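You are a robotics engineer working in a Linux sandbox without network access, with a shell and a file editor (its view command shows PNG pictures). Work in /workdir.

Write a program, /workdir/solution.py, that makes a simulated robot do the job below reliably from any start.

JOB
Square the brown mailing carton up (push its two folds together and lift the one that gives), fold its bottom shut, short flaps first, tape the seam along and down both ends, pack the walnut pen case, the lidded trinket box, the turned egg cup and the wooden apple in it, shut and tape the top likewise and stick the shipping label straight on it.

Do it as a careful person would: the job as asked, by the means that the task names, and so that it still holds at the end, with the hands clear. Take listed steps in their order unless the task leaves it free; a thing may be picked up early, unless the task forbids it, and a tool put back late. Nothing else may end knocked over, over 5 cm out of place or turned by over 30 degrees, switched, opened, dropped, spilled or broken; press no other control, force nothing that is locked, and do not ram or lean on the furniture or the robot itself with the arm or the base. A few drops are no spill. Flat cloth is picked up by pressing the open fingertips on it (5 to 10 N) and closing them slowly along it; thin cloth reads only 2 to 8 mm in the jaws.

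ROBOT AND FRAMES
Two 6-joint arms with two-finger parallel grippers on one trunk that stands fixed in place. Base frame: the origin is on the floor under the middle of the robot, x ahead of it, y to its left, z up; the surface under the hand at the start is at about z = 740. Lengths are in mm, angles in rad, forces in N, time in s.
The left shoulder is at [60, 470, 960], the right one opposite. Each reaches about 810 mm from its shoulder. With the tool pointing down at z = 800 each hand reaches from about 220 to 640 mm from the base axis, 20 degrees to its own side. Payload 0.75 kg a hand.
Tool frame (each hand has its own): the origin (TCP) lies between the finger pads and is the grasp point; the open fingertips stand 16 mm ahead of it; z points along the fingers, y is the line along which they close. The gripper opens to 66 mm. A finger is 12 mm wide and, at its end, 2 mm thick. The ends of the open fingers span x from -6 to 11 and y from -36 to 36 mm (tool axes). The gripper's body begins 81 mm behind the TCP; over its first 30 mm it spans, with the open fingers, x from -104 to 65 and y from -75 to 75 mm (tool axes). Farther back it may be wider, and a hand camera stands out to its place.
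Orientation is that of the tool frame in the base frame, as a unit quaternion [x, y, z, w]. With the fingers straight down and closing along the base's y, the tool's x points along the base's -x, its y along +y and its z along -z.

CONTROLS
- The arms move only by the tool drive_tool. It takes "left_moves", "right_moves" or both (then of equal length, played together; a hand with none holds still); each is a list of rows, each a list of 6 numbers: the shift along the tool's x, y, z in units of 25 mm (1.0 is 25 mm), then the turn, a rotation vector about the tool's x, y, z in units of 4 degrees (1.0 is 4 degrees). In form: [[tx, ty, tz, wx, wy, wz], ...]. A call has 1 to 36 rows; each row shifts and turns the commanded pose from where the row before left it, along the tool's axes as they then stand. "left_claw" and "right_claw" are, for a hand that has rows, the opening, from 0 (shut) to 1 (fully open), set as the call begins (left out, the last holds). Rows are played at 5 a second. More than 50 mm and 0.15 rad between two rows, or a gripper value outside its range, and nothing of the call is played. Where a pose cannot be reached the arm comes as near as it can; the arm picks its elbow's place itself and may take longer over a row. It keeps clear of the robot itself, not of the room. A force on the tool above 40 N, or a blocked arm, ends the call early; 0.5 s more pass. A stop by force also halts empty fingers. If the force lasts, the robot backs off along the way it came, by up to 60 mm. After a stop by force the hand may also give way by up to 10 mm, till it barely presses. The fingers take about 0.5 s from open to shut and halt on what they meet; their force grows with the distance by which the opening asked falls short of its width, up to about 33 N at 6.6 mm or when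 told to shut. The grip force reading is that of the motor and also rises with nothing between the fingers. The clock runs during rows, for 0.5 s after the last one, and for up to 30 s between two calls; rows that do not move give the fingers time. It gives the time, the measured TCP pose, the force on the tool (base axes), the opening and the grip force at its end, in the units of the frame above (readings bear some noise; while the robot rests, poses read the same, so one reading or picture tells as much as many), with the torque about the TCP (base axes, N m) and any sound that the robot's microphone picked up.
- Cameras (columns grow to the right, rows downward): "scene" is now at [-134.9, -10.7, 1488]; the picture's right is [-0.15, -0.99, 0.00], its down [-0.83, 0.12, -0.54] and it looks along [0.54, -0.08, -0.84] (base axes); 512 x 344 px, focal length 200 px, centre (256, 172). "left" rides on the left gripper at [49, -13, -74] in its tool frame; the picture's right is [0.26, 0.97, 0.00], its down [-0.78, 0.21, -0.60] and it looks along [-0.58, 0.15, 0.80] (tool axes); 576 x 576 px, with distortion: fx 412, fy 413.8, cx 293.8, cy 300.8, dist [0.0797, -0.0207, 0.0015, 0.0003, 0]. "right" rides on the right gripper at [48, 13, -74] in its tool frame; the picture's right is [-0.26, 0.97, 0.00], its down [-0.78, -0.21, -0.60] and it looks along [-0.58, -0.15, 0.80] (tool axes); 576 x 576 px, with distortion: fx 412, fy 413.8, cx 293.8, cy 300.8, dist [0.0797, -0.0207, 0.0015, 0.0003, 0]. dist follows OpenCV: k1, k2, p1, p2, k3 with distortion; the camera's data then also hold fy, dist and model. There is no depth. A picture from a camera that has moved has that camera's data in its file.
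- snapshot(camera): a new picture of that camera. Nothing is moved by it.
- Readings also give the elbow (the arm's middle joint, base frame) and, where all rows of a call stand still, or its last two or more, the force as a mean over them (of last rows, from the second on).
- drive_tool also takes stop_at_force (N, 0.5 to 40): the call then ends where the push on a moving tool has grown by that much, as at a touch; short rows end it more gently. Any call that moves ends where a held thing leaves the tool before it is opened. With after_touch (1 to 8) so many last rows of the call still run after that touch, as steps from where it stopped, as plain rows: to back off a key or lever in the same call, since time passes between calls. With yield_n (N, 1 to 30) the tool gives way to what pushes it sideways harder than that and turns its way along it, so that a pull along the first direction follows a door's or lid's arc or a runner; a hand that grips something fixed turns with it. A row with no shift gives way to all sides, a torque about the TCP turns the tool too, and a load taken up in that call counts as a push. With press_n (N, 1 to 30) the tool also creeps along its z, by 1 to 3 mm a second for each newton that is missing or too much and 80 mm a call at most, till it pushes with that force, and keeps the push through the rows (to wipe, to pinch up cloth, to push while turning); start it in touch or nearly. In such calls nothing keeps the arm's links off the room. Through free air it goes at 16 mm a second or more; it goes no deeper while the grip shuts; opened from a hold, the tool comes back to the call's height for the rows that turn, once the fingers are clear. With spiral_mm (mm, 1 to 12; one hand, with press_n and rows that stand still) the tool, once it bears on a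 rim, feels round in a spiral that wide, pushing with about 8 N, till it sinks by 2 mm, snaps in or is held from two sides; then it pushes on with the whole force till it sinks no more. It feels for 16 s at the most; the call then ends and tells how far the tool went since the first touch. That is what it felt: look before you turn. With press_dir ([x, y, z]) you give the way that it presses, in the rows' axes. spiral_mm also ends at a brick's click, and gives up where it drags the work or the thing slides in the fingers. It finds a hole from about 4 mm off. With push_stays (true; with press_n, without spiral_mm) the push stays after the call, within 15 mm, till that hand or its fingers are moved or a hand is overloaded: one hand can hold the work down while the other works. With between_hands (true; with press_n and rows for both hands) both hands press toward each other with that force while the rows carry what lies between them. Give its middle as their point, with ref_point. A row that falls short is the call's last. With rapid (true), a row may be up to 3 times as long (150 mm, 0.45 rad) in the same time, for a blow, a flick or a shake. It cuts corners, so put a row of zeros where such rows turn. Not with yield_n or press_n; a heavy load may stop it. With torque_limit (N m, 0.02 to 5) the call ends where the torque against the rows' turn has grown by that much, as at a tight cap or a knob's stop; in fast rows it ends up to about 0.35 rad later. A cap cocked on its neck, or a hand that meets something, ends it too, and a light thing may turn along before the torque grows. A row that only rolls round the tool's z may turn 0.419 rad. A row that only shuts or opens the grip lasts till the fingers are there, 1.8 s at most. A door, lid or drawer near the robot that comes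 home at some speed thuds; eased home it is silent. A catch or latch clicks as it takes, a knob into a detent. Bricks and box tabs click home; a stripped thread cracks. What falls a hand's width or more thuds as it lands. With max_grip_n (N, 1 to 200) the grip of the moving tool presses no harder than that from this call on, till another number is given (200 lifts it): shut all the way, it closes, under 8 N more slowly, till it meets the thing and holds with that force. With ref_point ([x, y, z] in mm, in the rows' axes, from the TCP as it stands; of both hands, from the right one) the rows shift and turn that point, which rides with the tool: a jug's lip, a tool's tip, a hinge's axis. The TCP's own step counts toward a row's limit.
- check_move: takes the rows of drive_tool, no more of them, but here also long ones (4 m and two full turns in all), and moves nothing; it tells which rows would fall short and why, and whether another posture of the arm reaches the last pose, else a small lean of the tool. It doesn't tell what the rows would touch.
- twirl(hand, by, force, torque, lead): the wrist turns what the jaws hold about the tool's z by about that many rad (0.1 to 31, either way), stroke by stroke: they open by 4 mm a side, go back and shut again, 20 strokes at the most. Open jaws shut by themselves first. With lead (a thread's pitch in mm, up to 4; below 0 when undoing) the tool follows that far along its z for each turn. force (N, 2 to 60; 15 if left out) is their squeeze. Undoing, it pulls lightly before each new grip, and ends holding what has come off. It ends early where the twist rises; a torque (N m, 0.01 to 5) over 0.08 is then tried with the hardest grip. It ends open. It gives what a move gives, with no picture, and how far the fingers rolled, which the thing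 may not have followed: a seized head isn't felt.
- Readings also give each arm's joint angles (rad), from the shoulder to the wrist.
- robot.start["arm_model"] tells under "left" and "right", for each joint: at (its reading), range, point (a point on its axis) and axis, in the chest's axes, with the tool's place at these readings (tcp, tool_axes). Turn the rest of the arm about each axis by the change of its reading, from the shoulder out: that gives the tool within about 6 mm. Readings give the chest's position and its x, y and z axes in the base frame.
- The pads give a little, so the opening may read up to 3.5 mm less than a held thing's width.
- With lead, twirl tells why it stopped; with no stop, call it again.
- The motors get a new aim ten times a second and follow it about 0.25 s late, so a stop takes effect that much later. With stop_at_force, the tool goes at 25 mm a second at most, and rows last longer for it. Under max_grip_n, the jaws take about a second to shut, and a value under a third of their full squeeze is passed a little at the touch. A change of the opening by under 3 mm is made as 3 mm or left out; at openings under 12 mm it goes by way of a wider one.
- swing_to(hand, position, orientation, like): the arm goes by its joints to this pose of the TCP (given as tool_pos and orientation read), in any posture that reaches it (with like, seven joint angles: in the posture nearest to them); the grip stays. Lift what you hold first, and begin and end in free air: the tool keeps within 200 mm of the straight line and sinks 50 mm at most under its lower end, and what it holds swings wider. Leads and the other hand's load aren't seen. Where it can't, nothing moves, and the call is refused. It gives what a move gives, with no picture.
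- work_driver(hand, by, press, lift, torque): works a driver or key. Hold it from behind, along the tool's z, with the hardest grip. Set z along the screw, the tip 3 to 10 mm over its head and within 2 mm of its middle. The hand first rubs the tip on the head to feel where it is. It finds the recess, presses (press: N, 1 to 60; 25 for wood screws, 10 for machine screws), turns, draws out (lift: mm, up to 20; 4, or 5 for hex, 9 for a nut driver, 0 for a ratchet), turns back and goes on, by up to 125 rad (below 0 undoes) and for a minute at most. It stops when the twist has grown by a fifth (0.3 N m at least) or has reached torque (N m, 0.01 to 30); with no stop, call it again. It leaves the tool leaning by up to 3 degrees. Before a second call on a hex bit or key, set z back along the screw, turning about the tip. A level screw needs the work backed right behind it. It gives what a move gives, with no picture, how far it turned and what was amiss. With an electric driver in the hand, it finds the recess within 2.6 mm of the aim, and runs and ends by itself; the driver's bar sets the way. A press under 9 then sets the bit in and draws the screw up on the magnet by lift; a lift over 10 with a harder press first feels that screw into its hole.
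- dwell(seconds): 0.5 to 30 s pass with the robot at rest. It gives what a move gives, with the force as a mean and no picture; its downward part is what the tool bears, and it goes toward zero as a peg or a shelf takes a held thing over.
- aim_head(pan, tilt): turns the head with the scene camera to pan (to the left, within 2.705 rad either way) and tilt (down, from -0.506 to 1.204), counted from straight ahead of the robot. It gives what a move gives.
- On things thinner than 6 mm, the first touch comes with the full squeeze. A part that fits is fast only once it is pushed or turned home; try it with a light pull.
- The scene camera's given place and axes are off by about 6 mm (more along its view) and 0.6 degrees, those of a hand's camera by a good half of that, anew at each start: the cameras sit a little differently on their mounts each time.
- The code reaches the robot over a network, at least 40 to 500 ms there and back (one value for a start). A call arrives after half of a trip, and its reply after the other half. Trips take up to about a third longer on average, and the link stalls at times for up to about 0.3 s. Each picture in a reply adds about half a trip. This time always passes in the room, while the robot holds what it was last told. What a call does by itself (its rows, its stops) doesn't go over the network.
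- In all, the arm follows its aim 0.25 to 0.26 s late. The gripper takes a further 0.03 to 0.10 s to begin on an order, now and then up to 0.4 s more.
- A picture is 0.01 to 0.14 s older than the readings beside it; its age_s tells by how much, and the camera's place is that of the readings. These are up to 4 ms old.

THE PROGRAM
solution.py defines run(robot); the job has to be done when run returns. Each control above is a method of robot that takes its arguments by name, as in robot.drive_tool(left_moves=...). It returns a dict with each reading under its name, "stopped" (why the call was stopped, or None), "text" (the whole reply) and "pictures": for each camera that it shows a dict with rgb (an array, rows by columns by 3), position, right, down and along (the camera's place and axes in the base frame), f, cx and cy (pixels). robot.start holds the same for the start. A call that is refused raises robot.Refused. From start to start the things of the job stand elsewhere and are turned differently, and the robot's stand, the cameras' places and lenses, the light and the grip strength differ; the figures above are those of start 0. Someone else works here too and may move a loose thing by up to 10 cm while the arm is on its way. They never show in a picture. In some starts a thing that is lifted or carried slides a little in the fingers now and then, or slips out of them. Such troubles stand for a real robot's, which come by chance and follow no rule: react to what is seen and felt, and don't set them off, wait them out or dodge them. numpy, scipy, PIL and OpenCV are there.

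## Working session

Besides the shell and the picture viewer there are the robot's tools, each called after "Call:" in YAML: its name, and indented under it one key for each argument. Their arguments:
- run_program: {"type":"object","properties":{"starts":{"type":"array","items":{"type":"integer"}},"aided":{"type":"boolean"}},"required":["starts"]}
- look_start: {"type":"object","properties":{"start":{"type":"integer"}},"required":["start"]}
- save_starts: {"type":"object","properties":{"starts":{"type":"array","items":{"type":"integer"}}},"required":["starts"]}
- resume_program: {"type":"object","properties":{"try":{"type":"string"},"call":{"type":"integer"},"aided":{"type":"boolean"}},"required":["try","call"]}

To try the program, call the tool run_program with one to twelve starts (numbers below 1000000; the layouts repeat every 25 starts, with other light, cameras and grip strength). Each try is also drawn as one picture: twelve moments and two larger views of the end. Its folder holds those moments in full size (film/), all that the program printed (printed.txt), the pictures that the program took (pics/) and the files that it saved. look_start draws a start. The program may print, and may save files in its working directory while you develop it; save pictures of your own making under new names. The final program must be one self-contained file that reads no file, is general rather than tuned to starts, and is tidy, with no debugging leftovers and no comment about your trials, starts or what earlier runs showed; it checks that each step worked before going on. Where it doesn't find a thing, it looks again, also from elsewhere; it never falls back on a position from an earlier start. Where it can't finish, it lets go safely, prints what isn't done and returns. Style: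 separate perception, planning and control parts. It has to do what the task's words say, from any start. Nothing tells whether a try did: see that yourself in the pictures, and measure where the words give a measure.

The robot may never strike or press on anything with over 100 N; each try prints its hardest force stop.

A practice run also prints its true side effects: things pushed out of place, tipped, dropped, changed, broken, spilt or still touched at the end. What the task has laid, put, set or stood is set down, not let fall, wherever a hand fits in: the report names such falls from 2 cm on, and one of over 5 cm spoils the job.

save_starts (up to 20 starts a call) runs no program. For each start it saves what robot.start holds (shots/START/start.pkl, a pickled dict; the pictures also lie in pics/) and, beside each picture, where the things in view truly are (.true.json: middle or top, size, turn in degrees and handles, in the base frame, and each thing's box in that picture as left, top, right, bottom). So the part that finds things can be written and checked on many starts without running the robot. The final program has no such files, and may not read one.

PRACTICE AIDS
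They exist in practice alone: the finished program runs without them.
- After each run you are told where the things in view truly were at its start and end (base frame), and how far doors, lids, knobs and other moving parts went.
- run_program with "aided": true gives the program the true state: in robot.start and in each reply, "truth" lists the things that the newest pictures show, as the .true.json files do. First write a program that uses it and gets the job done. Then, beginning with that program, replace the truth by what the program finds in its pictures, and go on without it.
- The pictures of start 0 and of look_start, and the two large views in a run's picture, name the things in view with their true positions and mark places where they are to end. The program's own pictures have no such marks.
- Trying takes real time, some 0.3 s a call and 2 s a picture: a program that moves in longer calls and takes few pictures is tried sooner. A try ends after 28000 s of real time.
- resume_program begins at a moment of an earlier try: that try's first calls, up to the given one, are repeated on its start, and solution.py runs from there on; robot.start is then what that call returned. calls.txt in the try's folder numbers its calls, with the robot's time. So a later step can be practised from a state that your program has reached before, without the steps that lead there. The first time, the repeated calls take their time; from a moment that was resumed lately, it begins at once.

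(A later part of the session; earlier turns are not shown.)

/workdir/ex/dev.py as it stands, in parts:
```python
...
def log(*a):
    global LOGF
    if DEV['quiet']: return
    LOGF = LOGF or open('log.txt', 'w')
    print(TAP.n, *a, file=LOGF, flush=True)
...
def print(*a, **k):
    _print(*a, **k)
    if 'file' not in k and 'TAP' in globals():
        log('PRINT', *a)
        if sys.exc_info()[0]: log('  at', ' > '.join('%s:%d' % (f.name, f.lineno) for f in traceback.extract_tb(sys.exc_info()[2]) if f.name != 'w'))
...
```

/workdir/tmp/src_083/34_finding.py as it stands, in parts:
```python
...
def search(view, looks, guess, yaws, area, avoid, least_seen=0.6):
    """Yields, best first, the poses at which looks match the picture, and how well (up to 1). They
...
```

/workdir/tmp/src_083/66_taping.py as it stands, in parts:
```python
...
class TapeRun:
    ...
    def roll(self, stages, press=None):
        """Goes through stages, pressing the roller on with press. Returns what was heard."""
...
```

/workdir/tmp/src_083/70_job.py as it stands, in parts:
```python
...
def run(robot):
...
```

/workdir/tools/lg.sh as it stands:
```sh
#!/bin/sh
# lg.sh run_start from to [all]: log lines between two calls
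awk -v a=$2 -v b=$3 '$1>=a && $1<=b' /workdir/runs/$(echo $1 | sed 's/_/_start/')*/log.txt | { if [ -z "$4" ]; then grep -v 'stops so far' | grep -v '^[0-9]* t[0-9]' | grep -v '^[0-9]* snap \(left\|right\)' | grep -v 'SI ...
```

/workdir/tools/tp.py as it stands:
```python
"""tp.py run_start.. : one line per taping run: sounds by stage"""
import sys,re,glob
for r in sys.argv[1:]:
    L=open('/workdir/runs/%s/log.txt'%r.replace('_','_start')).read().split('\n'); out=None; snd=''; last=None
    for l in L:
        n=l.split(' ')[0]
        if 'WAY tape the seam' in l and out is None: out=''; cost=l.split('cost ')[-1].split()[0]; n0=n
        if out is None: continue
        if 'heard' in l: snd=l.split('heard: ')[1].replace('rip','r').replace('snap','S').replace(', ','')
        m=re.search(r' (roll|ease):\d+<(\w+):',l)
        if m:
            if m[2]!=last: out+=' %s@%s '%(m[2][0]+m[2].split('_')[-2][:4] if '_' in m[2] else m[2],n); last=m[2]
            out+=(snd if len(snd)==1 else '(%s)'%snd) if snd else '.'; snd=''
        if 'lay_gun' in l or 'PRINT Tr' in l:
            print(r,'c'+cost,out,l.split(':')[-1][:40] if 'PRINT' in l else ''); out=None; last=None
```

```bash
cd /workdir && cat src/66_taping.py
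```

```text
# ======================================================================================
# The job: tape and label
# ======================================================================================


class TapeRun:
    """One strip of tape, laid by the right hand with the gun while the left presses on the flaps.
    A stage of it is the roller's x and z in the carton's frame, and the rise of the gun's handle.
    The gun is heard to rip for every few centimetres that stick, and to snap where the tape parts."""

    OUT, TOP = END + ROLLER_RADIUS, LID + ROLLER_RADIUS

    def __init__(self, cell):
        self.cell, self.body, self.hand = cell, cell.body, cell.right
        cell.begin(cell.planner().taping(cell.carton))
        self.carton = cell.track()
        cell.has_slid(self.hand, 3)
        grip = self.hand.held[1].inverse()
        if np.linalg.norm(grip(FINGERTIP * Z) - GUN_GRIP(FINGERTIP * Z)) > 10 or grip.apart(GUN_GRIP)[1] > 20 * DEG:
            raise Failed("the tape gun has slid in the fingers")
        self.way = cell.planner().taping(self.carton, grip)
        self.far_rise, self.near_rise, self.grip = self.way.detail
        self.ahead, self.across = -self.carton.pose.R[:, 0], self.carton.pose.R[:, 1]
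        self.hand.point = self.hand.held[1](ROLLER)
        self.offset = np.zeros(3)    # what the roller's place reads more than it is felt to be
        self.snug = self.hand.gap

    @property
    def twist(self):
        """How far the gun has turned about the tool's z, its handle prying the fingers open."""
        hand, tool = self.hand, self.hand.pose
        torque = np.cross(tool.R @ hand.held[1](GUN_CENTRE), -hand.load * Z) - np.cross(tool.R @ hand.point, hand.push)
        return np.sign(torque @ tool.R[:, 2]) * 5 * DEG * np.clip(hand.gap - self.snug, 0, 4)

    @property
    def give(self):
        """How far the roller has yielded by that."""
        return self.hand.pose.R @ np.cross(self.twist * Z, self.hand.point) @ self.carton.pose.R

    @property
    def roller(self):
        return self.carton.pose.inverse()(self.hand.pose(self.hand.point)) + self.give - self.offset

    def feel(self, at, axis=0, most=16):
        """Notes that the face on which the roller is pressed puts it at that place on the axis."""
        offset = self.offset[axis] + self.roller[axis] - at
        if abs(offset) > most + 6 and self.cell.has_slid(self.hand, 22):
            raise Failed("the tape gun has slid in the fingers")
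        self.offset[axis] = np.clip(offset, -most, most)

    def roll(self, stages, press=None):
        """Goes through stages, pressing the roller on with press. Returns what was heard."""
        mark = len(self.body.sounds)
        way = np.zeros(3) if press is None else unit(press) @ self.carton.pose.R
        for x, z, rise in stages:
            self.snug = min(self.snug, self.hand.gap)
            x, _, z = np.array([x, 0, z]) + self.offset - self.give * (1 - np.abs(way))
            pose = roller_pose(self.carton, x, z, rise - max(self.twist / DEG, 0)) @ self.grip
            self.hand.lean_in(12, 12, press)
            self.body.move({self.hand: pose}, 60, rows=2)
        return self.body.sounds[mark:]

    def ease(self, stage):
        """Goes to a stage with no push but what it takes to stay over the seam."""
        push = self.hand.push @ self.across * self.across
        pose = roller_pose(self.carton, stage[0] + self.offset[0], *stage[1:]) @ self.grip
        self.body.move({self.hand: pose}, 50, rows=2, pushes={self.hand: push})

    def up_far_wall(self):
        out, rise, left = self.OUT, self.far_rise, self.cell.left
        self.body.press({left: left.push * [1, 1, 0] - 16 * Z}, 2)
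        for force in (6, 8, 10):
            self.roll([(out + 10, 8, rise - 15), (out + 6, 6, rise), (out + 4, 4, rise)])
            self.roll([(out, 4, rise)], 0.6 * force * self.ahead)
            self.feel(out)
            self.roll([(out, 4, rise)], force * self.ahead)
            self.feel(out)
            if "rip" in self.roll([(out, z, rise) for z in (8, 19, 30)], force * self.ahead):
                return
            self.ease((out + 12, 25, rise))
        raise Failed("the tape doesn't catch")

    def over_far_edge(self):
        """Lifts the roller over the ends of the long flaps, on which it would hook."""
        out, top, rise = self.OUT, self.TOP, min(self.far_rise - 5, 142)
        self.roll([(out, 38, rise), (out, 45, rise)], 5.5 * self.ahead)
        self.roll([(out, 46, 128)], 1.5 * self.ahead)
        self.feel(out)
        for x in (92, 82):
            self.ease((out + 3, top + 14, 112))
            self.roll([(out - 8, top + 14, 104), (x, top + 13, 96), (x, top + 9, 92)])
            self.roll([(x, top, 90)], -4 * Z)
            self.roll([(x - 4, top, 90)], -8 * Z)
            if self.roller[0] < 100 and self.roller[2] > top - 8:
                return
        raise Failed("the roller doesn't get over the edge")

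    def along_seam(self):
        body, left, force = self.body, self.cell.left, 9.5
        body.move({left: left.aim.shifted(30 * Z)}, 40, pushes={left: 0 * Z})
        aside = self.cell.planner().holding_aside(self.carton)
        self.cell.begin(aside)
        body.move({left: aside[1]}, 40)
        body.press({left: -18 * Z}, 4)
        self.roll([(85, self.TOP, 78), (82, self.TOP, 68), (68, self.TOP, 68)], -force * Z)
        for x, rise in zip(range(38, -91, -32), (68, 68, 68, 64, 58)):
            self.feel(self.TOP, 2, 8)
            force += 1.5 * ("rip" not in self.roll([(x, self.TOP, rise)], -force * Z))
            if force > 13 or self.roller[0] > x + 20:
                raise Failed("the roller doesn't run along the seam")

    def at_near_wall(self, z, off=0):
        return -self.OUT - off, z, near_wall_rise(self.near_rise, z)

    def over_near_edge(self):
        """Rolls on till the roller is felt to drop, and brings it to the wall below the edge."""
        level = self.roller[2]
        for x in range(-100, -150, -7):
            self.roll([(x, self.TOP - 1, 44)], -5.5 * Z)
            if x < -105 and self.roller[2] < level - 7:
                break
        self.offset = X * min(x + self.offset[0] + self.OUT - 6, 0)
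        self.ease(self.at_near_wall(45, 4))
        self.roll([self.at_near_wall(43, 3)])
        self.roll([self.at_near_wall(41)], -2.5 * self.ahead)

    def down_near_wall(self):
        """Rolls down, never back, as the pull of the tape keeps the gun from twisting."""
        z, force, heard = 41, 4.8, ""
        while z > 3:
            self.feel(-self.OUT)
            z = max(min(z - 6.5, self.roller[2] - 3), 3)
            heard += self.roll([self.at_near_wall(z)], -force * self.ahead)
            force = min(force + 1.4 * ("rip" not in heard and z < 30), 8)

    def cut(self):
        """Tilts the blade into the tape, and draws the gun away."""
        for (z, force), angle in itertools.product(((4, 3.5), (16, 5), (28, 6)), (41, 49, 56, 62, 68)):
            if self.roll([(-self.OUT, z, angle)], -force * self.ahead).endswith("snap"):
                break
        self.body.move({self.hand: self.way[-1]}, 30, pushes={self.hand: 0 * Z})
        if not self.body.sounds.endswith("snap"):
            raise Failed("the blade doesn't cut the tape")

    def lay(self):
        """Lays the strip. False if it has parted on the way."""
        body, left = self.body, self.cell.left
        self.up_far_wall()
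        body.sounds = ""
        self.over_far_edge()
        self.along_seam()
        self.over_near_edge()
        whole = "snap" not in body.sounds
        self.down_near_wall()
        self.cut()
        self.hand.point = np.zeros(3)
        body.move({self.hand: self.way[-1].shifted(60 * Z)}, 50)
        body.press({left: 0 * Z}, 2)
        body.move({left: left.retreat(90)})
        return whole


def check_tape(cell):
    """Looks at the seam from both ends. Glare may hide the tape on top from one of them. The roller
    can be pressed harder on the far end, so a near end that is still bare is to become the far one."""
    cell.park()
    carton, seam, ends = cell.track(), [], []
    for end, hand in ((-1, cell.left), (1, cell.right)):
        outward, across = end * carton.pose.R[:, 0], carton.pose.R[:, 1]
        directions = [outward + up * Z + side * across for up in (1.0, 1.5) for side in (0, -0.4, 0.4)]
        view = cell.look_at([hand], carton.pose([end * (END - 15), 0, LID]), 280, directions) or cell.eyes.view()
        cell.park(hand)
        seam.append(taped_share(view, carton, [[x, 0, LID] for x in range(-95, 100, 10)]))
        ends.append(taped_share(view, carton, [[end * END, 0, z] for z in range(16, 44, 5)]))
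    if ends[0] < 0.7 <= ends[1]:
        cell.carton = carton.reversed()
    if min(max(seam), *ends) < 0.7:
        raise Failed("the tape isn't on all of the seam")


def take_label(cell):
    """Peels the label off its feeder, and holds it over the carton."""
    body = cell.body
    cell.park()
    cell.track()
    cell.seek(["label"])
    hand, (way,) = cell.approach("label", lambda: [cell.planner(["label"]).peeling(cell.things["label"], cell.carton)])
    body.settle(hand)
    body.arrive(hand, way[1], 40)
    body.claw(0, hand)
    body.move({hand: way[2]}, 20)
    body.move({hand: way[3]}, 40)
    hand.held, pose = ("peeled label", way.detail.inverse()), cell.things["label"]
    cell.begin(cell.planner().stickings(hand.arm, way.detail, cell.carton)[0][1])
    left_behind = find_on_table(cell.eyes.view(), THINGS["label"].looks, 2 * np.pi, pose)
    if left_behind and left_behind.apart(pose)[0] < 12:
        hand.held = None
        raise Failed("the fingers missed the label")


def stick_label(cell):
    """Lays the label along the seam, and lets go of it once the other hand presses on its far end."""
    body, hand = cell.body, cell.left if cell.left.held else cell.right
    if not hand.held:
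        return
    plans = cell.planner().stickings(hand.arm, hand.held[1].inverse(), cell.track())
    if not plans:
        raise Failed("there is no room or reach to lay the label")
    _, lay, press = plans[0]
    cell.begin(lay)
    body.settle(hand)
    body.move({hand: lay[1:-1]}, 20)
    cell.label, hand.held = lay.detail, None
    body.settle(hand)
    presser = cell.begin(press)
    dab(body, presser, press[1])
    body.claw(lay.gap, hand)
    body.move({hand: hand.aim.shifted(lay.detail.R @ [-25, 0, 2])}, 15)
    body.move({hand: hand.retreat(70)})
    body.move({presser: press[0]}, 30, pushes={presser: 0 * Z})


def dab(body, hand, pose):
    """Presses the fingertips down at pose."""
    body.move({hand: pose.shifted(24 * Z)}, 60)
    body.move({hand: pose.shifted(2 * Z)}, 30)
    body.bear_down(hand, 6)


def smooth_label(cell):
    """Looks where the label lies, presses all of it down, and checks that it is straight."""
    body = cell.body
    for look in (True, False):
        cell.park()
        view = cell.look_at(cell.free_hands(), cell.label.p, 260, [Z, Z - 0.4 * X, Z - X]) or cell.eyes.view()
        seen = find_on_table(view, {"white": [LABEL.corners + (cell.label.p[2] - TABLE) * Z]}, np.pi,
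                             on_table(*cell.label.p[:2], cell.label.yaw))
        if not seen:
            raise Failed("the label isn't on the carton")
        cell.label = Pose([*seen.p[:2], cell.label.p[2]], seen.R)
        if look:
            way = cell.planner().smoothing(cell.label)
            hand = cell.alone(way)
            for pose in way[1:]:
                dab(body, hand, pose)
                body.move({hand: pose.shifted(24 * Z)}, 30, pushes={hand: 0 * Z})
            body.move({hand: hand.retreat(80)})
    cell.park()
    if abs(wrap(cell.label.yaw - cell.carton.pose.yaw, np.pi)) > 8 * DEG:
        raise Failed("the label is askew")
```

```bash
cd /workdir
W=230 tools/lg.sh 083_105 925 985; python3 tools/tp.py 083_100 083_101 083_102 083_103 083_106 083_108 083_109 083_110 083_111 083_114 083_119
```

```text
928 WAY tape the seam room 17 cost 36 right
930 snap scene btf=90 bw=90 ftf=90 ltf=90 lw=90
930 TRACK __init__:2833<tape:3150 [380.8 -83.4 792.2] yaw -47.1 lean 90.0 [90. 90. 90. 90.] err [ 3.8 -0.2 0.2] spread 0.5 yaw 0.2 0.1s
931 snap scene btf=90 bw=90 ftf=90 ltf=90 lw=90
932 HELD (([8. , 0. , 5.7]), ([ 0. , -4.9, 0. ])) 7.9s
932 WAY tape the seam room 11 cost 31 right
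938 TEXT heard: rip
940 TEXT heard: rip
942 TEXT heard: rip
943 TEXT heard: rip
951 WAY hold the carton room 53 cost 0 left
960 TEXT heard: snap, rip
962 TEXT heard: rip
963 TEXT heard: rip
968 TEXT heard: rip
969 TEXT heard: rip
973 TEXT heard: rip
977 TEXT heard: snap
083_100 c0  ufar@396 ...r...r ofar@404 r......r. aalon@418 r.r.rrrr onear@426 r...r dnear@431 ...r.. cut@437 ....S 
083_100 c36  ufar@844 ...r...r ofar@852 r......rr aalon@865 ..rrrrrr onear@873 ..... dnear@878 r..... cut@884 ..S 
083_101 c0  ufar@453 ...r...r ofar@461 .......rr aalon@475 ..rrrrrr onear@483 ....r dnear@488 .r.r.. cut@494 .S 
083_101 c36  ufar@962 ...r...r ofar@970 .r.....r. aalon@983 r.rrrrrr onear@991 ..... dnear@996 r.... cut@1001 ...S 
083_102 c0  ufar@477 ....r..r ofar@485 r.......r aalon@499 r.r.rrrr onear@507 ....r dnear@512 .r.r.. cut@518 .S 
083_102 c36  ufar@942 .....  the tape gun has slid in the fingers.
083_102 c36   the tape gun has slid in the fingers.
083_102 c36  ufar@1185 ...r...r ofar@1193 r......r. aalon@1206 r.rrrrrr onear@1214 ..... dnear@1219 r..r.. cut@1225 .S 
083_103 c0  ufar@518 ...r..r. ofar@526 r......r. aalon@539 r.r.rrrr onear@547 ....r dnear@552 .r..r. cut@558 .S 
083_103 c36  ufar@958 ...r...r ofar@966 r.......r aalon@979 r.rrrrrr onear@987 ..... dnear@992 rr.r.(Sr) cut@998 .S 
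083_106 c0  ufar@411 .....r.r ofar@419 r.......r aalon@432 r..rrrrr onear@440 ..... dnear@445 rr..r. cut@451 .S 
083_106 c36  ufar@865 ....r.r. ofar@873 r.............r aalon@893 ...rrrrr onear@901 ........... dnear@914 .r..r. cut@920 .S 
083_108 c0  ufar@375 ...r...r ofar@383 r......r. aalon@396 r.rrrrrr onear@404 ....r dnear@409 .r..r. cut@415 .S 
083_108 c36  ufar@817 ...r...r ofar@825 r........ aalon@838 r..rrrrr onear@846 ....r dnear@851 .r...r cut@857 .S 
083_109 c0  ufar@393 ...r..r. ofar@401 r.......r aalon@414 ...rrrrr onear@422 ....r dnear@427 r..r.. cut@433 .S 
083_109 c36  ufar@833 ...r...r ofar@841 r......r. aalon@855 r.rrrrrr onear@863 ..... dnear@868 r..r.(Sr) cut@874 .S 
083_110 c0  ufar@507 ......rr ofar@515 ........r aalon@528 r.rrrrrr onear@536 r..... dnear@542 r.... cut@547 ...S 
083_110 c36  ufar@951 .  the force on the tool passed its limit 
083_110 c36  ufar@1040 ...r...r ofar@1048 .......r. aalon@1062 r..rrrrr onear@1070 r..... dnear@1076 .... cut@1080 ....S 
083_110 c36   the tape gun has slid in the fingers.
083_110 c36  ufar@1325 ....r..r ofar@1333 .......r. aalon@1346 r.rrrrrr onear@1354 r.... dnear@1359 ..... cut@1364 ..........(SrS) 
083_111 c0  ufar@383 ...r...r ofar@391 r......r. aalon@404 r.rrrrrr onear@412 ....r dnear@417 .r.r.. cut@423 .S 
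083_111 c36  ufar@828 ...r...r ofar@836 r......rr aalon@850 ...rrrrr onear@858 r..... dnear@864 r..r.. cut@870 .S 
083_114 c0  ufar@431 ......rr ofar@439 .......rr aalon@454 ..rrrrrr onear@462 ..... dnear@467 rr.r.. cut@473 .S 
083_114 c36  ufar@878 ...r...r ofar@886 r.......r aalon@900 r..rrrrr onear@908 ..... dnear@913 r...r(Sr) cut@919 .S 
083_119 c0  ufar@555 ...r...r ofar@563 r......r. aalon@576 r.rrrrrr onear@584 r...r dnear@589 .r.r.. cut@595 .S 
083_119 c36  ufar@1030 ...r...r ofar@1038 r.......r aalon@1052 r.rrrrrr onear@1060 ..... dnear@1065 r..... cut@1071 .S 
```

```bash
cd /workdir && cat tools/tp.py; ls runs/083_start105 runs/083_start105/film; cat tools/roll.py; cat tmp/a2.py
```

```text
"""tp.py run_start.. : one line per taping run: sounds by stage"""
import sys,re,glob
for r in sys.argv[1:]:
    L=open('/workdir/runs/%s/log.txt'%r.replace('_','_start')).read().split('\n'); out=None; snd=''; last=None
    for l in L:
        n=l.split(' ')[0]
        if 'WAY tape the seam' in l and out is None: out=''; cost=l.split('cost ')[-1].split()[0]; n0=n
        if out is None: continue
        if 'heard' in l: snd=l.split('heard: ')[1].replace('rip','r').replace('snap','S').replace(', ','')
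        m=re.search(r' (roll|ease):\d+<(\w+):',l)
        if m:
            if m[2]!=last: out+=' %s@%s '%(m[2][0]+m[2].split('_')[-2][:4] if '_' in m[2] else m[2],n); last=m[2]
            out+=(snd if len(snd)==1 else '(%s)'%snd) if snd else '.'; snd=''
        if 'lay_gun' in l or 'PRINT Tr' in l:
            print(r,'c'+cost,out,l.split(':')[-1][:40] if 'PRINT' in l else ''); out=None; last=None
runs/083_start105:
calls.txt
ck_00_0000.pkl
ck_01_0043.pkl
ck_02_0199.pkl
ck_03_0256.pkl
ck_04_0279.pkl
ck_05_0365.pkl
ck_06_0492.pkl
ck_07_0522.pkl
ck_08_0544.pkl
ck_09_0583.pkl
ck_10_0658.pkl
ck_11_0689.pkl
ck_12_0717.pkl
ck_13_0747.pkl
ck_14_0788.pkl
ck_15_0884.pkl
ck_16_1990.pkl
ck_17_2011.pkl
ck_18_2027.pkl
film
film.png
log.txt
parent.json
pics
printed.txt
rec.pkl
solution.py

runs/083_start105/film:
00_0s.png
01_1494s.png
02_2050s.png
03_2416s.png
04_2724s.png
05_2805s.png
06_2984s.png
07_3173s.png
08_3284s.png
09_3420s.png
10_3478s.png
11_3600s.png
"""roll.py run_start from to : roller in the carton frame"""
import sys,re,numpy as np
r,a,b=sys.argv[1],int(sys.argv[2]),int(sys.argv[3]); C=None; snd=''
V=lambda s:np.array([float(x) for x in s.split()])
for l in open('/workdir/runs/%s/log.txt'%r.replace('_','_start')):
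    n=int(l.split(' ')[0])
    m=re.search(r'TRACK __init__.*? \[(.*?)\] yaw (\S+)',l)
    if m and n<=a+200 and (C is None or n<=b):
        y=np.radians(float(m[2])); C=V(m[1]),np.array([[np.cos(y),np.sin(y),0],[-np.sin(y),np.cos(y),0],[0,0,1]])
    if not a<=n<=b: continue
    if 'heard' in l: snd=l.split('heard: ')[1].strip()
    m=re.search(r't\d+ \w+:\d+<(\w+):\d+ \| r \[(.*?)\] lag \[(.*?)\] F \[(.*?)\] push \[(.*?)\] gap (\S+)',l)
    if m and C:
        f=lambda v:'%4.0f %3.0f %3.0f'%tuple(v)
        print(n,m[1][:9].ljust(9),f(C[1]@(V(m[2])-C[0])),'|lag',f(C[1]@V(m[3])),'|F',f(C[1]@V(m[4])),'|P',f(C[1]@V(m[5])),'g',m[6],snd); snd=''
import os,sys; src=sys.argv[1]; os.environ['OLD']=src
exec(open('/workdir/tools/rp.py').read())
a,b=int(sys.argv[2]),int(sys.argv[3])
replay(src,a,a)
c=JOB.cell; h=c.right; held=h.held[1]
R=records(src); C=c.carton.pose.inverse()
for n in range(a-3,b):
    rep=R[n][2]
    if isinstance(rep,str) or 'right_tool_pos' not in rep: continue
    c.body.take(rep); G=h.pose@held
    T=[t for t in rep.get('truth') or [] if 'gun' in t['name']]
    if T:
        t=T[0]; ce=TAP.W(t['centre']); ha=TAP.W(t['handles'][0])
        _print(n,R[n][0][:5],'true centre in gun frame',G.inverse()(ce),'handle',G.inverse()(ha),t['tilt'],'| rise %.0f'%(np.arctan2(*( (C.R@-G.R[:,0])*[-1,1,1])[[2,0]])/DEG),'roller',C(G(ROLLER)),'roll low %.0f'%(G(ROLL)[2]-54-740),rep.get('heard'), 'F',h.force)
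```

```bash
cd /workdir && python3 tools/roll.py 083_105 932 978; echo; python3 tools/roll.py 083_105 1919 1950; echo; python3 tools/roll.py 083_105 425 446
```

```text
934 up_far_wa  133   3  11 |lag   -2  -3  -3 |F   -1  -1  -2 |P    0   1   2 g 21.6 
935 up_far_wa  126  -0   8 |lag   -0   0  -2 |F   -2  -2  -3 |P   -0  -0   1 g 21.6 
936 up_far_wa  125   1   6 |lag   -1  -1  -2 |F    1   1  -2 |P   -0  -0   0 g 21.6 
937 up_far_wa  112  -2   3 |lag    9   2   1 |F    4   2  -7 |P   -4  -1   0 g 21.6 
938 up_far_wa  111  -1   4 |lag    1   1   0 |F    8   2  -8 |P   -6   0   0 g 21.6 rip
939 up_far_wa  111  -0   5 |lag    0   0   3 |F    7   2  -9 |P   -6   1   0 g 21.6 
940 up_far_wa  110  -1  14 |lag    1   1   5 |F    8   2  -9 |P   -6   0   1 g 21.6 rip
941 up_far_wa  110  -0  26 |lag    1   0   4 |F    7   2  -8 |P   -6   0   2 g 21.6 
942 over_far_  110   1  44 |lag    2  -1  -6 |F    8   2  -9 |P   -5   0   3 g 21.9 rip
943 over_far_   98   0  62 |lag   13  -0 -12 |F    4   3  -6 |P   -6   0   1 g 21.9 rip
944 over_far_  110  -1  48 |lag    1   1   2 |F    3   4  -6 |P   -2   2  -2 g 21.6 
945 over_far_  111  -1  78 |lag    2   1   0 |F    3   4  -6 |P    0   2   0 g 21.6 
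946 over_far_  102  -1  77 |lag   -0   1   1 |F    3   4  -6 |P    0   2   0 g 21.6 
947 over_far_   81   0  77 |lag    1  -0  -0 |F    2   4  -5 |P    0   3   0 g 21.6 
948 over_far_   83   0  73 |lag   -1  -0   1 |F    1   4  -6 |P    1   3   1 g 21.6 
949 over_far_   85  -3  61 |lag   -3   3   4 |F    1   0  -3 |P    0   3  -4 g 21.6 
950 over_far_   79  -6  57 |lag   -2   6   7 |F    1   1  -2 |P   -0   4  -8 g 21.6 
956 along_sea   71  -5  57 |lag    4   5   8 |F   -0   4  -6 |P   -0   8 -10 g 21.6 
957 along_sea   66  -1  58 |lag    5   2   6 |F    2  -3  -3 |P    0  11 -10 g 21.6 
958 along_sea   59  -0  61 |lag   -1   0   3 |F    1  -2  -4 |P    1  12 -10 g 21.6 
959 along_sea   32   1  57 |lag   -4  -1   4 |F    0  -3  -4 |P    1  12 -10 g 21.6 
960 along_sea    2   2  58 |lag   -6  -2  -0 |F    1  -2   0 |P    1  11 -11 g 21.6 snap, rip
961 along_sea  -32   3  58 |lag   -4  -3   0 |F    2  -3   2 |P   -0  10 -11 g 21.6 
962 along_sea  -65   3  58 |lag   -3  -3  -0 |F    2  -3   5 |P   -1   9 -12 g 21.6 rip
963 along_sea  -95   4  58 |lag   -5  -5   0 |F    2  -2   5 |P   -1   7 -12 g 21.6 rip
964 over_near -122  -1  44 |lag   11   1  13 |F    3  -3  -4 |P   -1   5  -6 g 21.6 
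965 over_near -120   1  47 |lag    2  -1  11 |F    3  -3  -4 |P    0   5  -6 g 21.6 
966 over_near -124   6  47 |lag   -3  -6  -2 |F    3  -1  -2 |P    0   5   0 g 21.6 
967 over_near -123   1  43 |lag   -4  -1  -0 |F   -4   3  -8 |P    0   2   0 g 21.6 
968 over_near -118   2  41 |lag   -6  -3  -0 |F   -6   3  -6 |P    2   1   0 g 21.6 rip
969 down_near -117  -1  33 |lag   -1   1   1 |F   -8   3  -7 |P    5  -0   0 g 21.6 rip
970 down_near -117  -0  29 |lag   -0   0  -1 |F   -8   3  -7 |P    5   0   1 g 21.6 
971 down_near -116  -0  23 |lag   -1  -0  -1 |F   -9   3  -6 |P    5   0   0 g 21.9 
972 down_near -116   0  18 |lag   -3  -0   1 |F   -8   3  -6 |P    5   1   0 g 21.9 
973 down_near -116  -1  12 |lag   -3   1   1 |F   -8   2  -5 |P    5   0   0 g 21.9 rip
974 down_near -115   0   9 |lag   -4  -0  -2 |F   -8   3  -6 |P    5   1   0 g 21.9 
975 cut       -115  -0   5 |lag   -4  -0   3 |F   -7   3  -7 |P    3   1   0 g 21.9 
976 cut       -114   1   6 |lag   -4  -1   2 |F   -6   3  -8 |P    4   0   1 g 21.9 
977 cut       -116   0   8 |lag   -3  -0  -1 |F   -7   4  -7 |P    3  -1   2 g 22.2 snap
978 lay       -171  -2  13 |lag    0   2   1 |F    2  -2  -3 |P    0   0   0 g 22.2 

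1919 up_far_wa  131   1  12 |lag   -1  -2  -4 |F   -2  -2  -2 |P    1   1   2 g 21.6 
1920 up_far_wa  127   0   7 |lag   -1  -1  -1 |F   -1  -1  -2 |P    0   1   0 g 21.6 
1921 up_far_wa  125   0   5 |lag   -1  -0  -1 |F   -1   1  -3 |P    0   1   0 g 21.6 
1922 up_far_wa  123  -0   3 |lag   -2   0   1 |F    5   2  -7 |P   -4   1   0 g 21.6 rip, snap, rip
1923 up_far_wa  122   1   3 |lag    0  -1   1 |F    4  -1  -3 |P   -6   0   0 g 21.6 
1924 up_far_wa  122  -1   4 |lag    1   1   4 |F    8   2  -8 |P   -6   0   1 g 21.6 
1925 up_far_wa  121  -1  16 |lag    1   1   4 |F    7   2  -9 |P   -6   0   2 g 21.6 snap, rip
1926 up_far_wa  122   0  28 |lag    1  -0   2 |F    7   3  -9 |P   -6   0   3 g 21.6 rip
1927 over_far_  121   1  42 |lag    2  -1  -4 |F    7   3  -8 |P   -6   0   3 g 21.6 rip
1928 over_far_  121   0  45 |lag    2  -0   0 |F    8   2  -8 |P   -6   0   2 g 21.6 
1929 over_far_  119   1  47 |lag    3  -1  -1 |F    3   3  -8 |P   -1  -0   2 g 21.6 
1930 over_far_  121  -2  75 |lag    1   2   3 |F    1   1  -7 |P    0  -0   0 g 21.6 
1931 over_far_  110  -1  75 |lag    1   1   3 |F    3   3  -6 |P    0   1   1 g 21.6 
1932 over_far_   91  -1  76 |lag   -0   0   1 |F    2   4  -6 |P    1   1   2 g 21.6 
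1933 over_far_   92  -1  74 |lag   -1   0  -1 |F    2   4  -6 |P    1   1   3 g 21.6 
1934 over_far_   95   2  69 |lag   -5  -2  -5 |F    1   0   5 |P    1   1  -4 g 21.6 rip
1935 over_far_   93   2  69 |lag   -6  -2  -5 |F    1   1   6 |P   -0   0  -8 g 21.6 
1940 along_sea   86   0  69 |lag   -2  -0  -5 |F    1   3   5 |P   -1  -1 -10 g 21.6 
1941 along_sea   81   1  68 |lag   -0  -1  -4 |F   -1  -2  10 |P   -1  -1 -10 g 21.6 rip
1942 along_sea   71   2  68 |lag   -5  -2  -4 |F    2  -2   8 |P   -1  -2 -10 g 21.6 
1943 along_sea   33  -0  68 |lag    4   0  -0 |F    2  -2   5 |P   -2  -3 -10 g 21.6 rip
1944 along_sea    4  -2  69 |lag    1   2  -0 |F    2  -2   6 |P   -1  -3 -10 g 21.6 rip
1945 along_sea  -28  -1  69 |lag    1   1  -0 |F    2  -2   6 |P   -1  -2 -10 g 21.6 rip
1946 along_sea  -60  -1  69 |lag    0   1   0 |F    3  -3   6 |P   -1  -1 -10 g 21.6 rip
1947 along_sea  -91  -1  68 |lag   -0   1   1 |F    3  -3   6 |P   -1  -0 -10 g 21.6 rip
1948 over_near -105  -1  67 |lag    3   1   1 |F    4  -2   2 |P   -1   0  -6 g 21.6 rip
1949 over_near -106  -1  67 |lag   -2   1   1 |F    4  -2   2 |P   -1   0  -6 g 21.6 
1950 over_near -127  -6  54 |lag   11   6  14 |F    3  -3  -3 |P   -1   1  -6 g 21.6 

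425 over_far_  110  -1  39 |lag    1   1  -1 |F    8   2  -8 |P   -6   2   2 g 21.6 rip
426 over_far_  110  -1  42 |lag    1   1   4 |F    6   0  -8 |P   -6   2   2 g 21.6 
427 over_far_  103   2  56 |lag    8  -2 -10 |F    3   4  -4 |P   -2   2   3 g 21.6 
428 over_far_  105  -2  74 |lag    2   2   4 |F    1   1  -7 |P    0   3   0 g 21.6 
429 over_far_   95  -0  76 |lag    1   0   2 |F    2   4  -4 |P    1   3   2 g 21.6 
430 over_far_   77   1  76 |lag   -1  -1   1 |F    1   4  -5 |P    1   3   3 g 21.6 
431 over_far_   78   1  72 |lag   -2  -1   2 |F    1   4  -5 |P    1   2   4 g 21.6 
432 over_far_   83  -3  57 |lag   -7   3   7 |F    1  -1  -2 |P    1   2  -4 g 21.6 
433 over_far_   78  -3  57 |lag   -6   3   7 |F    1   1   4 |P   -0   4  -8 g 21.6 rip
438 along_sea   66  -4  57 |lag    3   4   7 |F    2  -3  -2 |P   -1   5 -10 g 21.6 
439 along_sea   63  -2  57 |lag    3   2   7 |F    1  -2  -2 |P   -0   8 -10 g 21.6 
440 along_sea   54  -2  57 |lag   -2   2   7 |F    2  -3  -2 |P    0   9 -10 g 21.6 
441 along_sea   28   2  57 |lag   -6  -2  -0 |F    2  -3   2 |P   -0  10 -10 g 21.6 rip
442 along_sea   -4   3  57 |lag   -5  -3   0 |F    3  -3   3 |P   -1   9 -10 g 21.6 rip
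443 along_sea  -38   3  58 |lag   -4  -3  -0 |F    3  -1   4 |P   -2   7 -10 g 21.6 rip
444 along_sea  -72   2  58 |lag   -2  -2  -0 |F    3  -3   4 |P   -2   6 -10 g 21.6 rip
445 along_sea -104   2  58 |lag   -2  -2  -0 |F    1  -1   5 |P   -2   5 -10 g 21.6 rip
446 over_near -129  -4  40 |lag   13   4  17 |F    3  -3  -3 |P   -2   4  -6 g 21.6 
```

```bash
cd /workdir && python3 tools/roll.py 083_108 825 846; echo;  python3 tools/roll.py 083_109 841 863; echo; python3 tools/roll.py 083_111 836 858
```

```text
825 over_far_  113   1  46 |lag    1  -1  -5 |F    8   5  -8 |P   -6  -1   2 g 22.0 rip
826 over_far_  113  -1  48 |lag    1   1  -0 |F    8   3  -8 |P   -6  -1   1 g 22.0 
827 over_far_  112   1  51 |lag    2  -2  -2 |F    5   4  -6 |P   -2  -1   1 g 22.0 
828 over_far_  117  -1  77 |lag    0   1   1 |F    2   4  -6 |P    0  -1   0 g 22.0 
829 over_far_  101  -0  79 |lag    3   0   1 |F    1   4  -5 |P    0  -0   0 g 22.0 
830 over_far_   82  -0  77 |lag    0   0   1 |F    2   4  -6 |P    1  -0   1 g 22.0 
831 over_far_   91  -1  71 |lag   -2   1   1 |F    1   4  -6 |P    1  -0   2 g 21.8 
832 over_far_   88  -5  60 |lag   -3   4   4 |F    1   1  -2 |P    0   0  -4 g 21.8 
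833 over_far_   86  -3  60 |lag   -5   3   4 |F    1   2   1 |P    0   2  -8 g 21.8 
838 along_sea   77  -3  59 |lag    1   3   5 |F    1   2  -3 |P   -0   4 -10 g 21.8 rip
839 along_sea   71  -3  59 |lag    4   3   5 |F    1  -3  -1 |P   -0   6 -10 g 21.8 
840 along_sea   60  -2  59 |lag    1   2   6 |F    1  -3  -1 |P    0   8 -10 g 21.8 
841 along_sea   38   0  59 |lag   -6  -0   0 |F    2  -4   0 |P    1   9 -10 g 21.8 rip
842 along_sea    2   2  58 |lag   -3  -2   0 |F    2  -3   0 |P   -0   9 -10 g 21.8 rip
843 along_sea  -30   1  58 |lag   -3  -1   1 |F    2  -3   1 |P   -0   8 -10 g 21.8 rip
844 along_sea  -63   3  58 |lag   -1  -3  -0 |F    3  -3   3 |P   -1   7 -10 g 21.8 rip
845 along_sea  -91   2  57 |lag   -6  -2   1 |F    2  -3   4 |P   -1   6 -10 g 21.8 rip
846 over_near -119  -2  46 |lag   12   2  11 |F    2  -2  -3 |P   -1   5  -6 g 21.8 

841 over_far_  117   1  43 |lag    2  -1  -5 |F    8   3  -7 |P   -5  -0   3 g 21.8 rip
842 over_far_  118   0  45 |lag    1  -0  -0 |F    8   2  -8 |P   -6  -0   1 g 21.8 
843 over_far_  117   1  48 |lag    2  -1  -2 |F    3   4  -6 |P   -2  -0   1 g 21.8 
844 over_far_  119   0  77 |lag    1  -0   2 |F    3   4  -6 |P    0   0   0 g 21.8 
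845 over_far_  111  -0  77 |lag   -2   0   1 |F    2   4  -6 |P    0  -0   1 g 21.8 
846 over_far_   88  -1  76 |lag    1   1   1 |F    2   5  -6 |P    0  -0   1 g 21.8 
847 over_far_   90   0  72 |lag   -1  -0   1 |F    3   4  -6 |P    0   0   2 g 21.8 
848 over_far_   90  -0  63 |lag   -2   0   2 |F    1   1   1 |P    0   0  -4 g 21.8 rip
849 over_far_   90  -1  63 |lag   -5   1   2 |F    1   3   3 |P   -0   0  -8 g 21.8 
855 along_sea   82  -4  63 |lag   -0   4   1 |F    1   4   0 |P   -1   1 -10 g 21.8 rip
856 along_sea   79  -2  63 |lag   -0   2   2 |F    1  -2   4 |P   -1   3 -10 g 21.8 
857 along_sea   65  -1  63 |lag   -0   1   1 |F    2  -3   2 |P   -0   4 -10 g 21.8 rip
858 along_sea   36   0  63 |lag   -2  -0   0 |F    0  -3   2 |P   -1   4 -10 g 21.8 rip
859 along_sea    4   1  63 |lag   -1  -1  -0 |F    1  -1   2 |P   -1   4 -10 g 21.8 rip
860 along_sea  -29   1  63 |lag   -0  -1  -0 |F    3  -3   3 |P   -1   4 -10 g 21.8 rip
861 along_sea  -59   0  63 |lag   -2  -0   0 |F    2  -2   4 |P   -1   4 -10 g 21.8 rip
862 along_sea  -92  -1  63 |lag   -1   1  -0 |F    4  -2   4 |P   -1   3 -10 g 21.8 rip
863 over_near -106  -0  63 |lag    3   0  -1 |F    1  -2   1 |P   -1   4  -6 g 21.8 

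836 over_far_  118  -0  42 |lag    1   0  -4 |F    8   2  -8 |P   -6   1   2 g 21.7 rip
837 over_far_  118   0  44 |lag    2  -0   1 |F    8   2  -7 |P   -5   2   1 g 21.7 
838 over_far_  118   0  50 |lag    2  -1  -4 |F    4   3  -7 |P   -2   2   1 g 21.7 
839 over_far_  118  -2  78 |lag    2   1   0 |F    2   4  -6 |P   -0   2   0 g 21.7 
840 over_far_  108  -1  78 |lag    2   1  -0 |F    2   4  -5 |P    0   3   0 g 21.7 
841 over_far_   90  -1  77 |lag   -0   1  -0 |F    1   4  -5 |P    1   3   0 g 21.7 
842 over_far_   91  -1  74 |lag   -2   1  -0 |F    1   3  -6 |P    1   3   0 g 21.7 
843 over_far_   90   4  72 |lag   -1  -4  -8 |F    1  -1   5 |P    0   4  -4 g 21.7 rip
844 over_far_   90   4  72 |lag   -5  -4  -8 |F    3   4   6 |P    0   2  -8 g 21.7 rip
850 along_sea   83   0  72 |lag   -1  -0  -8 |F    1   4   6 |P   -0   0 -10 g 21.7 
851 along_sea   78   2  72 |lag    1  -2  -8 |F    0   0   8 |P   -0  -0 -10 g 21.7 
852 along_sea   75   2  71 |lag   -9  -2  -7 |F    2  -1   7 |P   -0  -1 -10 g 21.7 
853 along_sea   32  -3  71 |lag    4   3   0 |F    1  -1   4 |P   -2  -2 -10 g 21.7 rip
854 along_sea    1  -2  71 |lag    2   2  -0 |F    2  -3   5 |P   -1  -0 -10 g 21.7 rip
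855 along_sea  -30  -3  70 |lag    1   3   0 |F    2  -3   4 |P   -1   1 -10 g 21.7 rip
856 along_sea  -61  -2  70 |lag    1   2   0 |F    2  -2   3 |P   -1   2 -10 g 21.7 rip
857 along_sea  -91  -1  69 |lag   -2   1   1 |F    3  -3   3 |P   -1   4 -10 g 21.7 rip
858 over_near -103   0  68 |lag    0  -0   1 |F    3  -3   0 |P   -1   4  -6 g 21.7 rip
```

```bash
cd /workdir && grep -n "ROLLER" src/25_things.py; cat > tmp/zs.py <<'E'
import glob,subprocess,re,os,numpy as np
for d in sorted(glob.glob('/workdir/runs/0[78][0-9]_start*')):
    n=int(os.path.basename(d)[:3])
    if n<76: continue
    r=os.path.basename(d).replace('_start','_')
    if not os.path.exists(d+'/log.txt'): continue
    out=subprocess.run(['python3','/workdir/tools/tp.py',r],capture_output=True,text=True).stdout
    s=''
    for l in out.split('\n'):
        m=re.search(r'ufar@(\d+).*aalon@(\d+) (\S+) onear@(\d+)',l)
        if not m: continue
        o=subprocess.run(['python3','/workdir/tools/roll.py',r,m[1],m[4]],capture_output=True,text=True).stdout.split('\n')
        al=[x.split() for x in o if 'along_sea' in x]; up=[x.split() for x in o if 'up_far' in x]
        s+=' | x%s z%s %s'%(up[-1][2],al[-2][4],m[3])
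    print(r,s)
E
python3 tmp/zs.py
```

```text
154:ROLLER, ROLLER_RADIUS = np.array([141.5, -50.7, 29.0]), 12.0
076_0  | x116 z62 r.rrrrrr | x116 z63 r.rrrrrr
076_1  | x112 z60 ..rrrrrr | x109 z62 rr..rrrr | x105 z64 .r.rrrrr | x106 z63 r.rrrrrr
076_11  | x119 z62 r..rrrrr | x119 z63 r.rrrrrr
076_13  | x115 z62 r.rrrrrr | x118 z64 .r.rrrrr
076_2  | x116 z60 ..rrrrrr | x116 z62 r.rrrrrr
076_8  | x114 z59 r.rrrrrr | x108 z61 ..rrrrrr | x110 z61 r.rrrrrr
077_28  | x119 z64 r.r.rrrr | x117 z63 r..rrrrr | x117 z62 r.r.rrrr
077_32  | x112 z62 ..rrrrrr | x109 z64 .r.rrrrr | x110 z65 .r.rrrrr
077_35  | x119 z62 r.rrrrrr | x119 z62 r.rrrrrr
077_37  | x108 z60 r.rrrrrr | x117 z63 r.rrrrrr
077_39  | x112 z62 ..rrrrrr | x110 z62 r.rrrrrr | x113 z64 r.r.rrrr
077_40  | x114 z62 r.rrrrrr
077_41  | x114 z61 r.rrrrrr | x117 z62 r.rr.rrr
077_43  | x119 z62 r.rrrrrr | x119 z63 r.r.rrrr
077_44  | x118 z62 r..rrrrr | x118 z62 r.rrrrrr
077_47  | x120 z64 r.rrrrrr
078_29  | x117 z63 r.r.rrrr | x118 z64 r.r.rrrr
078_32  | x114 z63 ..rrrrrr | x110 z64 ...r.rrr
078_42  | x115 z62 r..rrrrr | x107 z64 ..rrrrrr
078_45  | x115 z61 .r.rrrrr | x118 z63 r.rrrrrr
078_46  | x117 z63 r.rrrrrr | x117 z64 r.rrrrrr
078_47 
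078_48  | x117 z63 ..rrrrrr | x120 z63 r..rrrrr
078_49  | x113 z62 r.rrrrrr | x117 z63 r.rrrrrr
079_50  | x115 z62 r.rrrrrr | x115 z63 r.rrrrrr
079_51  | x114 z63 r.rrrrrr | x116 z62 r.rrrrrr
079_52  | x112 z60 ..rrrrrr | x109 z62 ...rrrrr | x117 z66 ...rrrrr
079_53 
079_55  | x116 z64 r.rrrrrr | x116 z64 r.rrrrrr
079_56  | x108 z61 r..rrrrr | x111 z63 r.rrrrrr | x110 z64 r.rrrrrr
079_58  | x116 z59 r.rrrrrr | x116 z59 r..rrrrr
079_59  | x111 z61 .r.rrrrr | x115 z63 r...rrrr
079_60  | x114 z63 rrrrrrrr | x113 z63 r..rrrrr | x113 z64 r.r.rrrr
079_61  | x117 z63 r..rrrrr
079_65  | x117 z62 r.rrrrrr | x117 z63 r.rrrrrr
079_72  | x121 z65 r..rrrrr | x117 z63 r.rrrrrr
080_53 
081_52 
081_53 
081_65 
081_9 
082_79  | x114 z62 ...rrrrr | x112 z65 r..rrrrr | x109 z64 r..rrrrr
082_82  | x115 z60 .r.rrrrr | x117 z60 r....(Sr)rr | x116 z59 ....rrrr
082_87  | x114 z60 ..rrrrrr | x113 z64 .rrrrrrr
082_88  | x115 z63 r.rrrrrr | x115 z63 r.rrrrrr
082_89  | x119 z67 r.rrrrrr
082_91  | x116 z62 r.rrrrrr | x117 z63 r.rrrrrr
082_92  | x111 z62 r.rrrrrr | x116 z62 r.rrrrrr
082_93  | x122 z67 .r.rrrrr | x119 z62 r..rrrrr
082_94  | x113 z63 .r.rrrrr
082_95  | x118 z62 r.r.rrrr | x111 z63 r..rrrrr | x113 z64 r.rrrrrr
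082_96  | x115 z60 ..rrrrrr | x115 z64 r.r.rrrr | x113 z64 ..r.rrrr
082_97  | x112 z66 r.rr.rrr | x120 z63 r.rrrrrr
083_100  | x115 z63 r.r.rrrr | x112 z64 ..rrrrrr
083_101  | x116 z64 ..rrrrrr | x111 z64 r.rrrrrr
083_102  | x109 z62 r.r.rrrr | x117 z62 r.rrrrrr
083_103  | x116 z63 r.r.rrrr | x118 z63 r.rrrrrr
083_105  | x111 z58 ...rrrrr | x110 z58 ....(Sr).rr | x113 z60 .....(Sr)rr | x111 z59 r..r.(Sr)rr | x111 z58 r...(Sr)rrr | x111 z59 r...(Sr)rrr | x110 z58 r...(Sr)rrr | x109 z57 r....(Sr)rr | x122 z69 .r.rrrrr
083_106  | x107 z58 r..rrrrr | x111 z60 ...rrrrr
083_108  | x113 z60 r.rrrrrr | x113 z58 r..rrrrr
083_109  | x110 z58 ...rrrrr | x118 z63 r.rrrrrr
083_110  | x109 z63 r.rrrrrr | x111 z65 r..rrrrr | x109 z65 r.rrrrrr
083_111  | x118 z62 r.rrrrrr | x119 z70 ...rrrrr
083_114  | x111 z62 ..rrrrrr | x117 z62 r..rrrrr
083_119  | x115 z62 r.rrrrrr | x112 z63 r.rrrrrr
```

```bash
cd /workdir && python3 tools/roll.py 083_106 865 921; W=200 tools/lg.sh 083_110 945 960
```

```text
865 up_far_wa  131   2  13 |lag   -1  -2  -5 |F   -1  -1  -2 |P    0   1   1 g 21.7 
866 up_far_wa  125   0   5 |lag    1  -0   1 |F   -1  -1  -2 |P    0   0   0 g 21.7 
867 up_far_wa  126   1   6 |lag   -1  -1  -2 |F   -1   1  -4 |P    0  -0   0 g 21.7 
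868 up_far_wa  112  -1   4 |lag    9   1   0 |F    5   4  -8 |P   -4  -1   0 g 21.7 
869 up_far_wa  111  -1   4 |lag    0   1  -0 |F    7   2  -7 |P   -6  -0   0 g 21.7 rip
870 up_far_wa  111  -1   5 |lag    0   1   3 |F    7   2  -8 |P   -6   0  -0 g 21.7 
871 up_far_wa  111  -1  13 |lag    0   1   6 |F    7   2  -8 |P   -6   1   0 g 21.7 rip
872 up_far_wa  111   1  28 |lag    1  -1   2 |F    8   2  -8 |P   -6   0   2 g 21.7 
873 over_far_  111   1  41 |lag    0  -1  -3 |F    8   2  -7 |P   -6  -0   2 g 21.7 rip
874 over_far_  111  -0  44 |lag    0   0   1 |F    9   3  -8 |P   -5  -1   2 g 21.7 
875 over_far_  104   2  55 |lag    8  -2  -9 |F    3   3  -6 |P   -2  -1   2 g 21.7 
876 over_far_  105  -1  77 |lag    2   1   2 |F    2   4  -7 |P    0  -1   0 g 21.7 
877 over_far_   95  -1  76 |lag    1   1   2 |F    1   4  -6 |P    0  -0   1 g 21.7 
878 over_far_   77   0  76 |lag   -1  -0   1 |F   -0   4  -5 |P    1   1   1 g 21.7 
879 over_far_   77  -1  72 |lag   -1   1   1 |F    1   4  -6 |P    1   0   2 g 21.7 
880 over_far_   79  -5  58 |lag   -3   5   7 |F    1   1  -2 |P    1   1  -4 g 21.7 
881 over_far_   75  -5  56 |lag   -3   5   8 |F    1   1  -4 |P    0   3  -8 g 21.7 
882 over_far_  106   2  80 |lag    2  -2  -2 |F   -2  -2  -3 |P   -0   3   0 g 21.7 
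883 over_far_   93   1  77 |lag    3  -1   2 |F    2   5  -6 |P    0   3  -0 g 21.7 
884 over_far_   66  -1  76 |lag    0   1   1 |F    1   4  -6 |P    1   2   1 g 21.7 
885 over_far_   68   0  72 |lag   -2  -0   1 |F    1   4  -6 |P    1   2   1 g 21.7 
886 over_far_   68  -2  60 |lag   -2   2   4 |F    0   0  -2 |P    0   2  -4 g 21.7 
887 over_far_   64  -2  60 |lag   -2   2   4 |F    2   2   2 |P    0   3  -8 g 21.7 rip
893 along_sea   64  -4  60 |lag    5   4   4 |F   -0   3  -1 |P   -0   4 -10 g 21.7 
894 along_sea   66  -1  60 |lag   -0   1   4 |F    1  -4   0 |P    1   6 -10 g 21.7 
895 along_sea   53  -1  60 |lag   -1   1   4 |F    2  -2   0 |P    1   7 -10 g 21.7 
896 along_sea   27   1  60 |lag   -5  -1   0 |F    2  -3   1 |P    0   7 -10 g 21.7 rip
897 along_sea   -8   2  60 |lag   -2  -2   0 |F    1  -4   1 |P   -0   7 -10 g 21.7 rip
898 along_sea  -40   2  60 |lag   -2  -2   0 |F    3  -3   2 |P   -0   6 -10 g 21.7 rip
899 along_sea  -72   2  60 |lag   -2  -2   0 |F    2  -3   4 |P   -1   5 -10 g 21.7 rip
900 along_sea -118  -4  48 |lag   12   4  12 |F    0  -1  -4 |P   -1   4 -10 g 21.7 rip
901 over_near -117   1  46 |lag    1  -1  13 |F    4  -2  -3 |P    1   6  -6 g 21.7 
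902 over_near -121   2  47 |lag   -2  -2  12 |F    2  -3  -4 |P    1   5  -6 g 21.7 
903 over_near -130   0  46 |lag   -0  -0  13 |F    3  -3  -3 |P    1   4  -6 g 21.7 
904 over_near -136   1  46 |lag   -1  -1  12 |F    3  -3  -4 |P    1   4  -6 g 21.7 
905 over_near -144  -0  45 |lag    0   0  14 |F    4  -3  -4 |P    1   3  -6 g 21.7 
906 over_near -151   0  45 |lag    0  -0  14 |F    4  -2  -3 |P    1   3  -6 g 21.7 
907 over_near -157   1  45 |lag   -1  -1  14 |F    4  -2  -4 |P    1   3  -6 g 21.7 
908 over_near -166   0  44 |lag    1  -0  15 |F    3  -3  -3 |P    1   3  -6 g 21.7 
909 over_near -173   1  42 |lag   -2  -1   4 |F    4  -3  -3 |P   -0   3   0 g 21.7 
910 over_near -171   0  41 |lag   -3  -0   2 |F   -7   3  -7 |P   -0   2   1 g 21.7 
911 over_near -154   7  44 |lag  -16  -7  -2 |F   -7   5  -7 |P    2   2   1 g 21.7 
914 down_near -117   1  36 |lag  -20  -1  -2 |F   -5   3  -7 |P    5  -2   1 g 21.7 
915 down_near -116  -3  27 |lag   -0   3   1 |F   -7   3  -7 |P    5  -2   1 g 21.7 rip
916 down_near -116  -2  22 |lag   -0   2  -0 |F  -10   2  -7 |P    5  -1   1 g 21.7 
917 down_near -115  -1  14 |lag   -1   1   1 |F   -9   2  -6 |P    5   1   1 g 21.7 
918 down_near -115  -0   8 |lag   -0   0   0 |F   -8   3  -6 |P    5   1   1 g 21.7 rip
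919 down_near -113  -0   3 |lag   -2   0  -0 |F   -9   2  -6 |P    5   1   1 g 21.8 
920 cut       -112   0   3 |lag   -2  -0   2 |F   -7   3  -7 |P    3   1   1 g 21.8 
921 cut       -113  -0   4 |lag   -1   0   1 |F   -8   3  -6 |P    3   1   2 g 21.8 snap
947 snap scene btf=90 bw=90 ftf=90 ltf=90 lw=90 rtf=90
947 TRACK __init__:2833<tape:3150 [383.2 -80.6 792.2] yaw -47.6 lean 90.0 [90. 90. 90. 90.] err [-1. -0.1 0.2] spread 1.2 yaw 1.3 0.1s
948 snap scene btf=90 bw=90 ftf=90 ltf=90 lw=90 rtf=90
949 HELD (([-2.5, 0. , 10.3]), ([ 0., -14., 0.])) 0.5s
949 WAY tape the seam room 12 cost 40 right
951 STOP stopped in row 7 (left hand): the force on the tool passed its limit at 40 N (the readings are from after the stop); the commanded pose is now the measured one
951 PRINT Trouble with the step 'tape the top': a move was stopped (stopped in row 7 (left hand): the force on the tool passed its limit at 40 N (the readings are from after the stop); the commanded p
951 at attempt:3176 > <lambda>:3093 > tape:3150 > lay:2965 > up_far_wall:2890 > roll:2877 > move:1999 > follow:1963
951 PRINT failed at call 951
953 snap scene btf=90 bw=90 ftf=90 ltf=90 lw=90 rbf=90 rtf=90 rw=90
954 HELD (([50.7, 0. , 1.3]), ([0. , 0.5, 0. ])) 7.5s
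960 snap scene btf=87 bw=90 ftf=87 ltf=90 lw=90 rbf=90 rtf=90 rw=90
```

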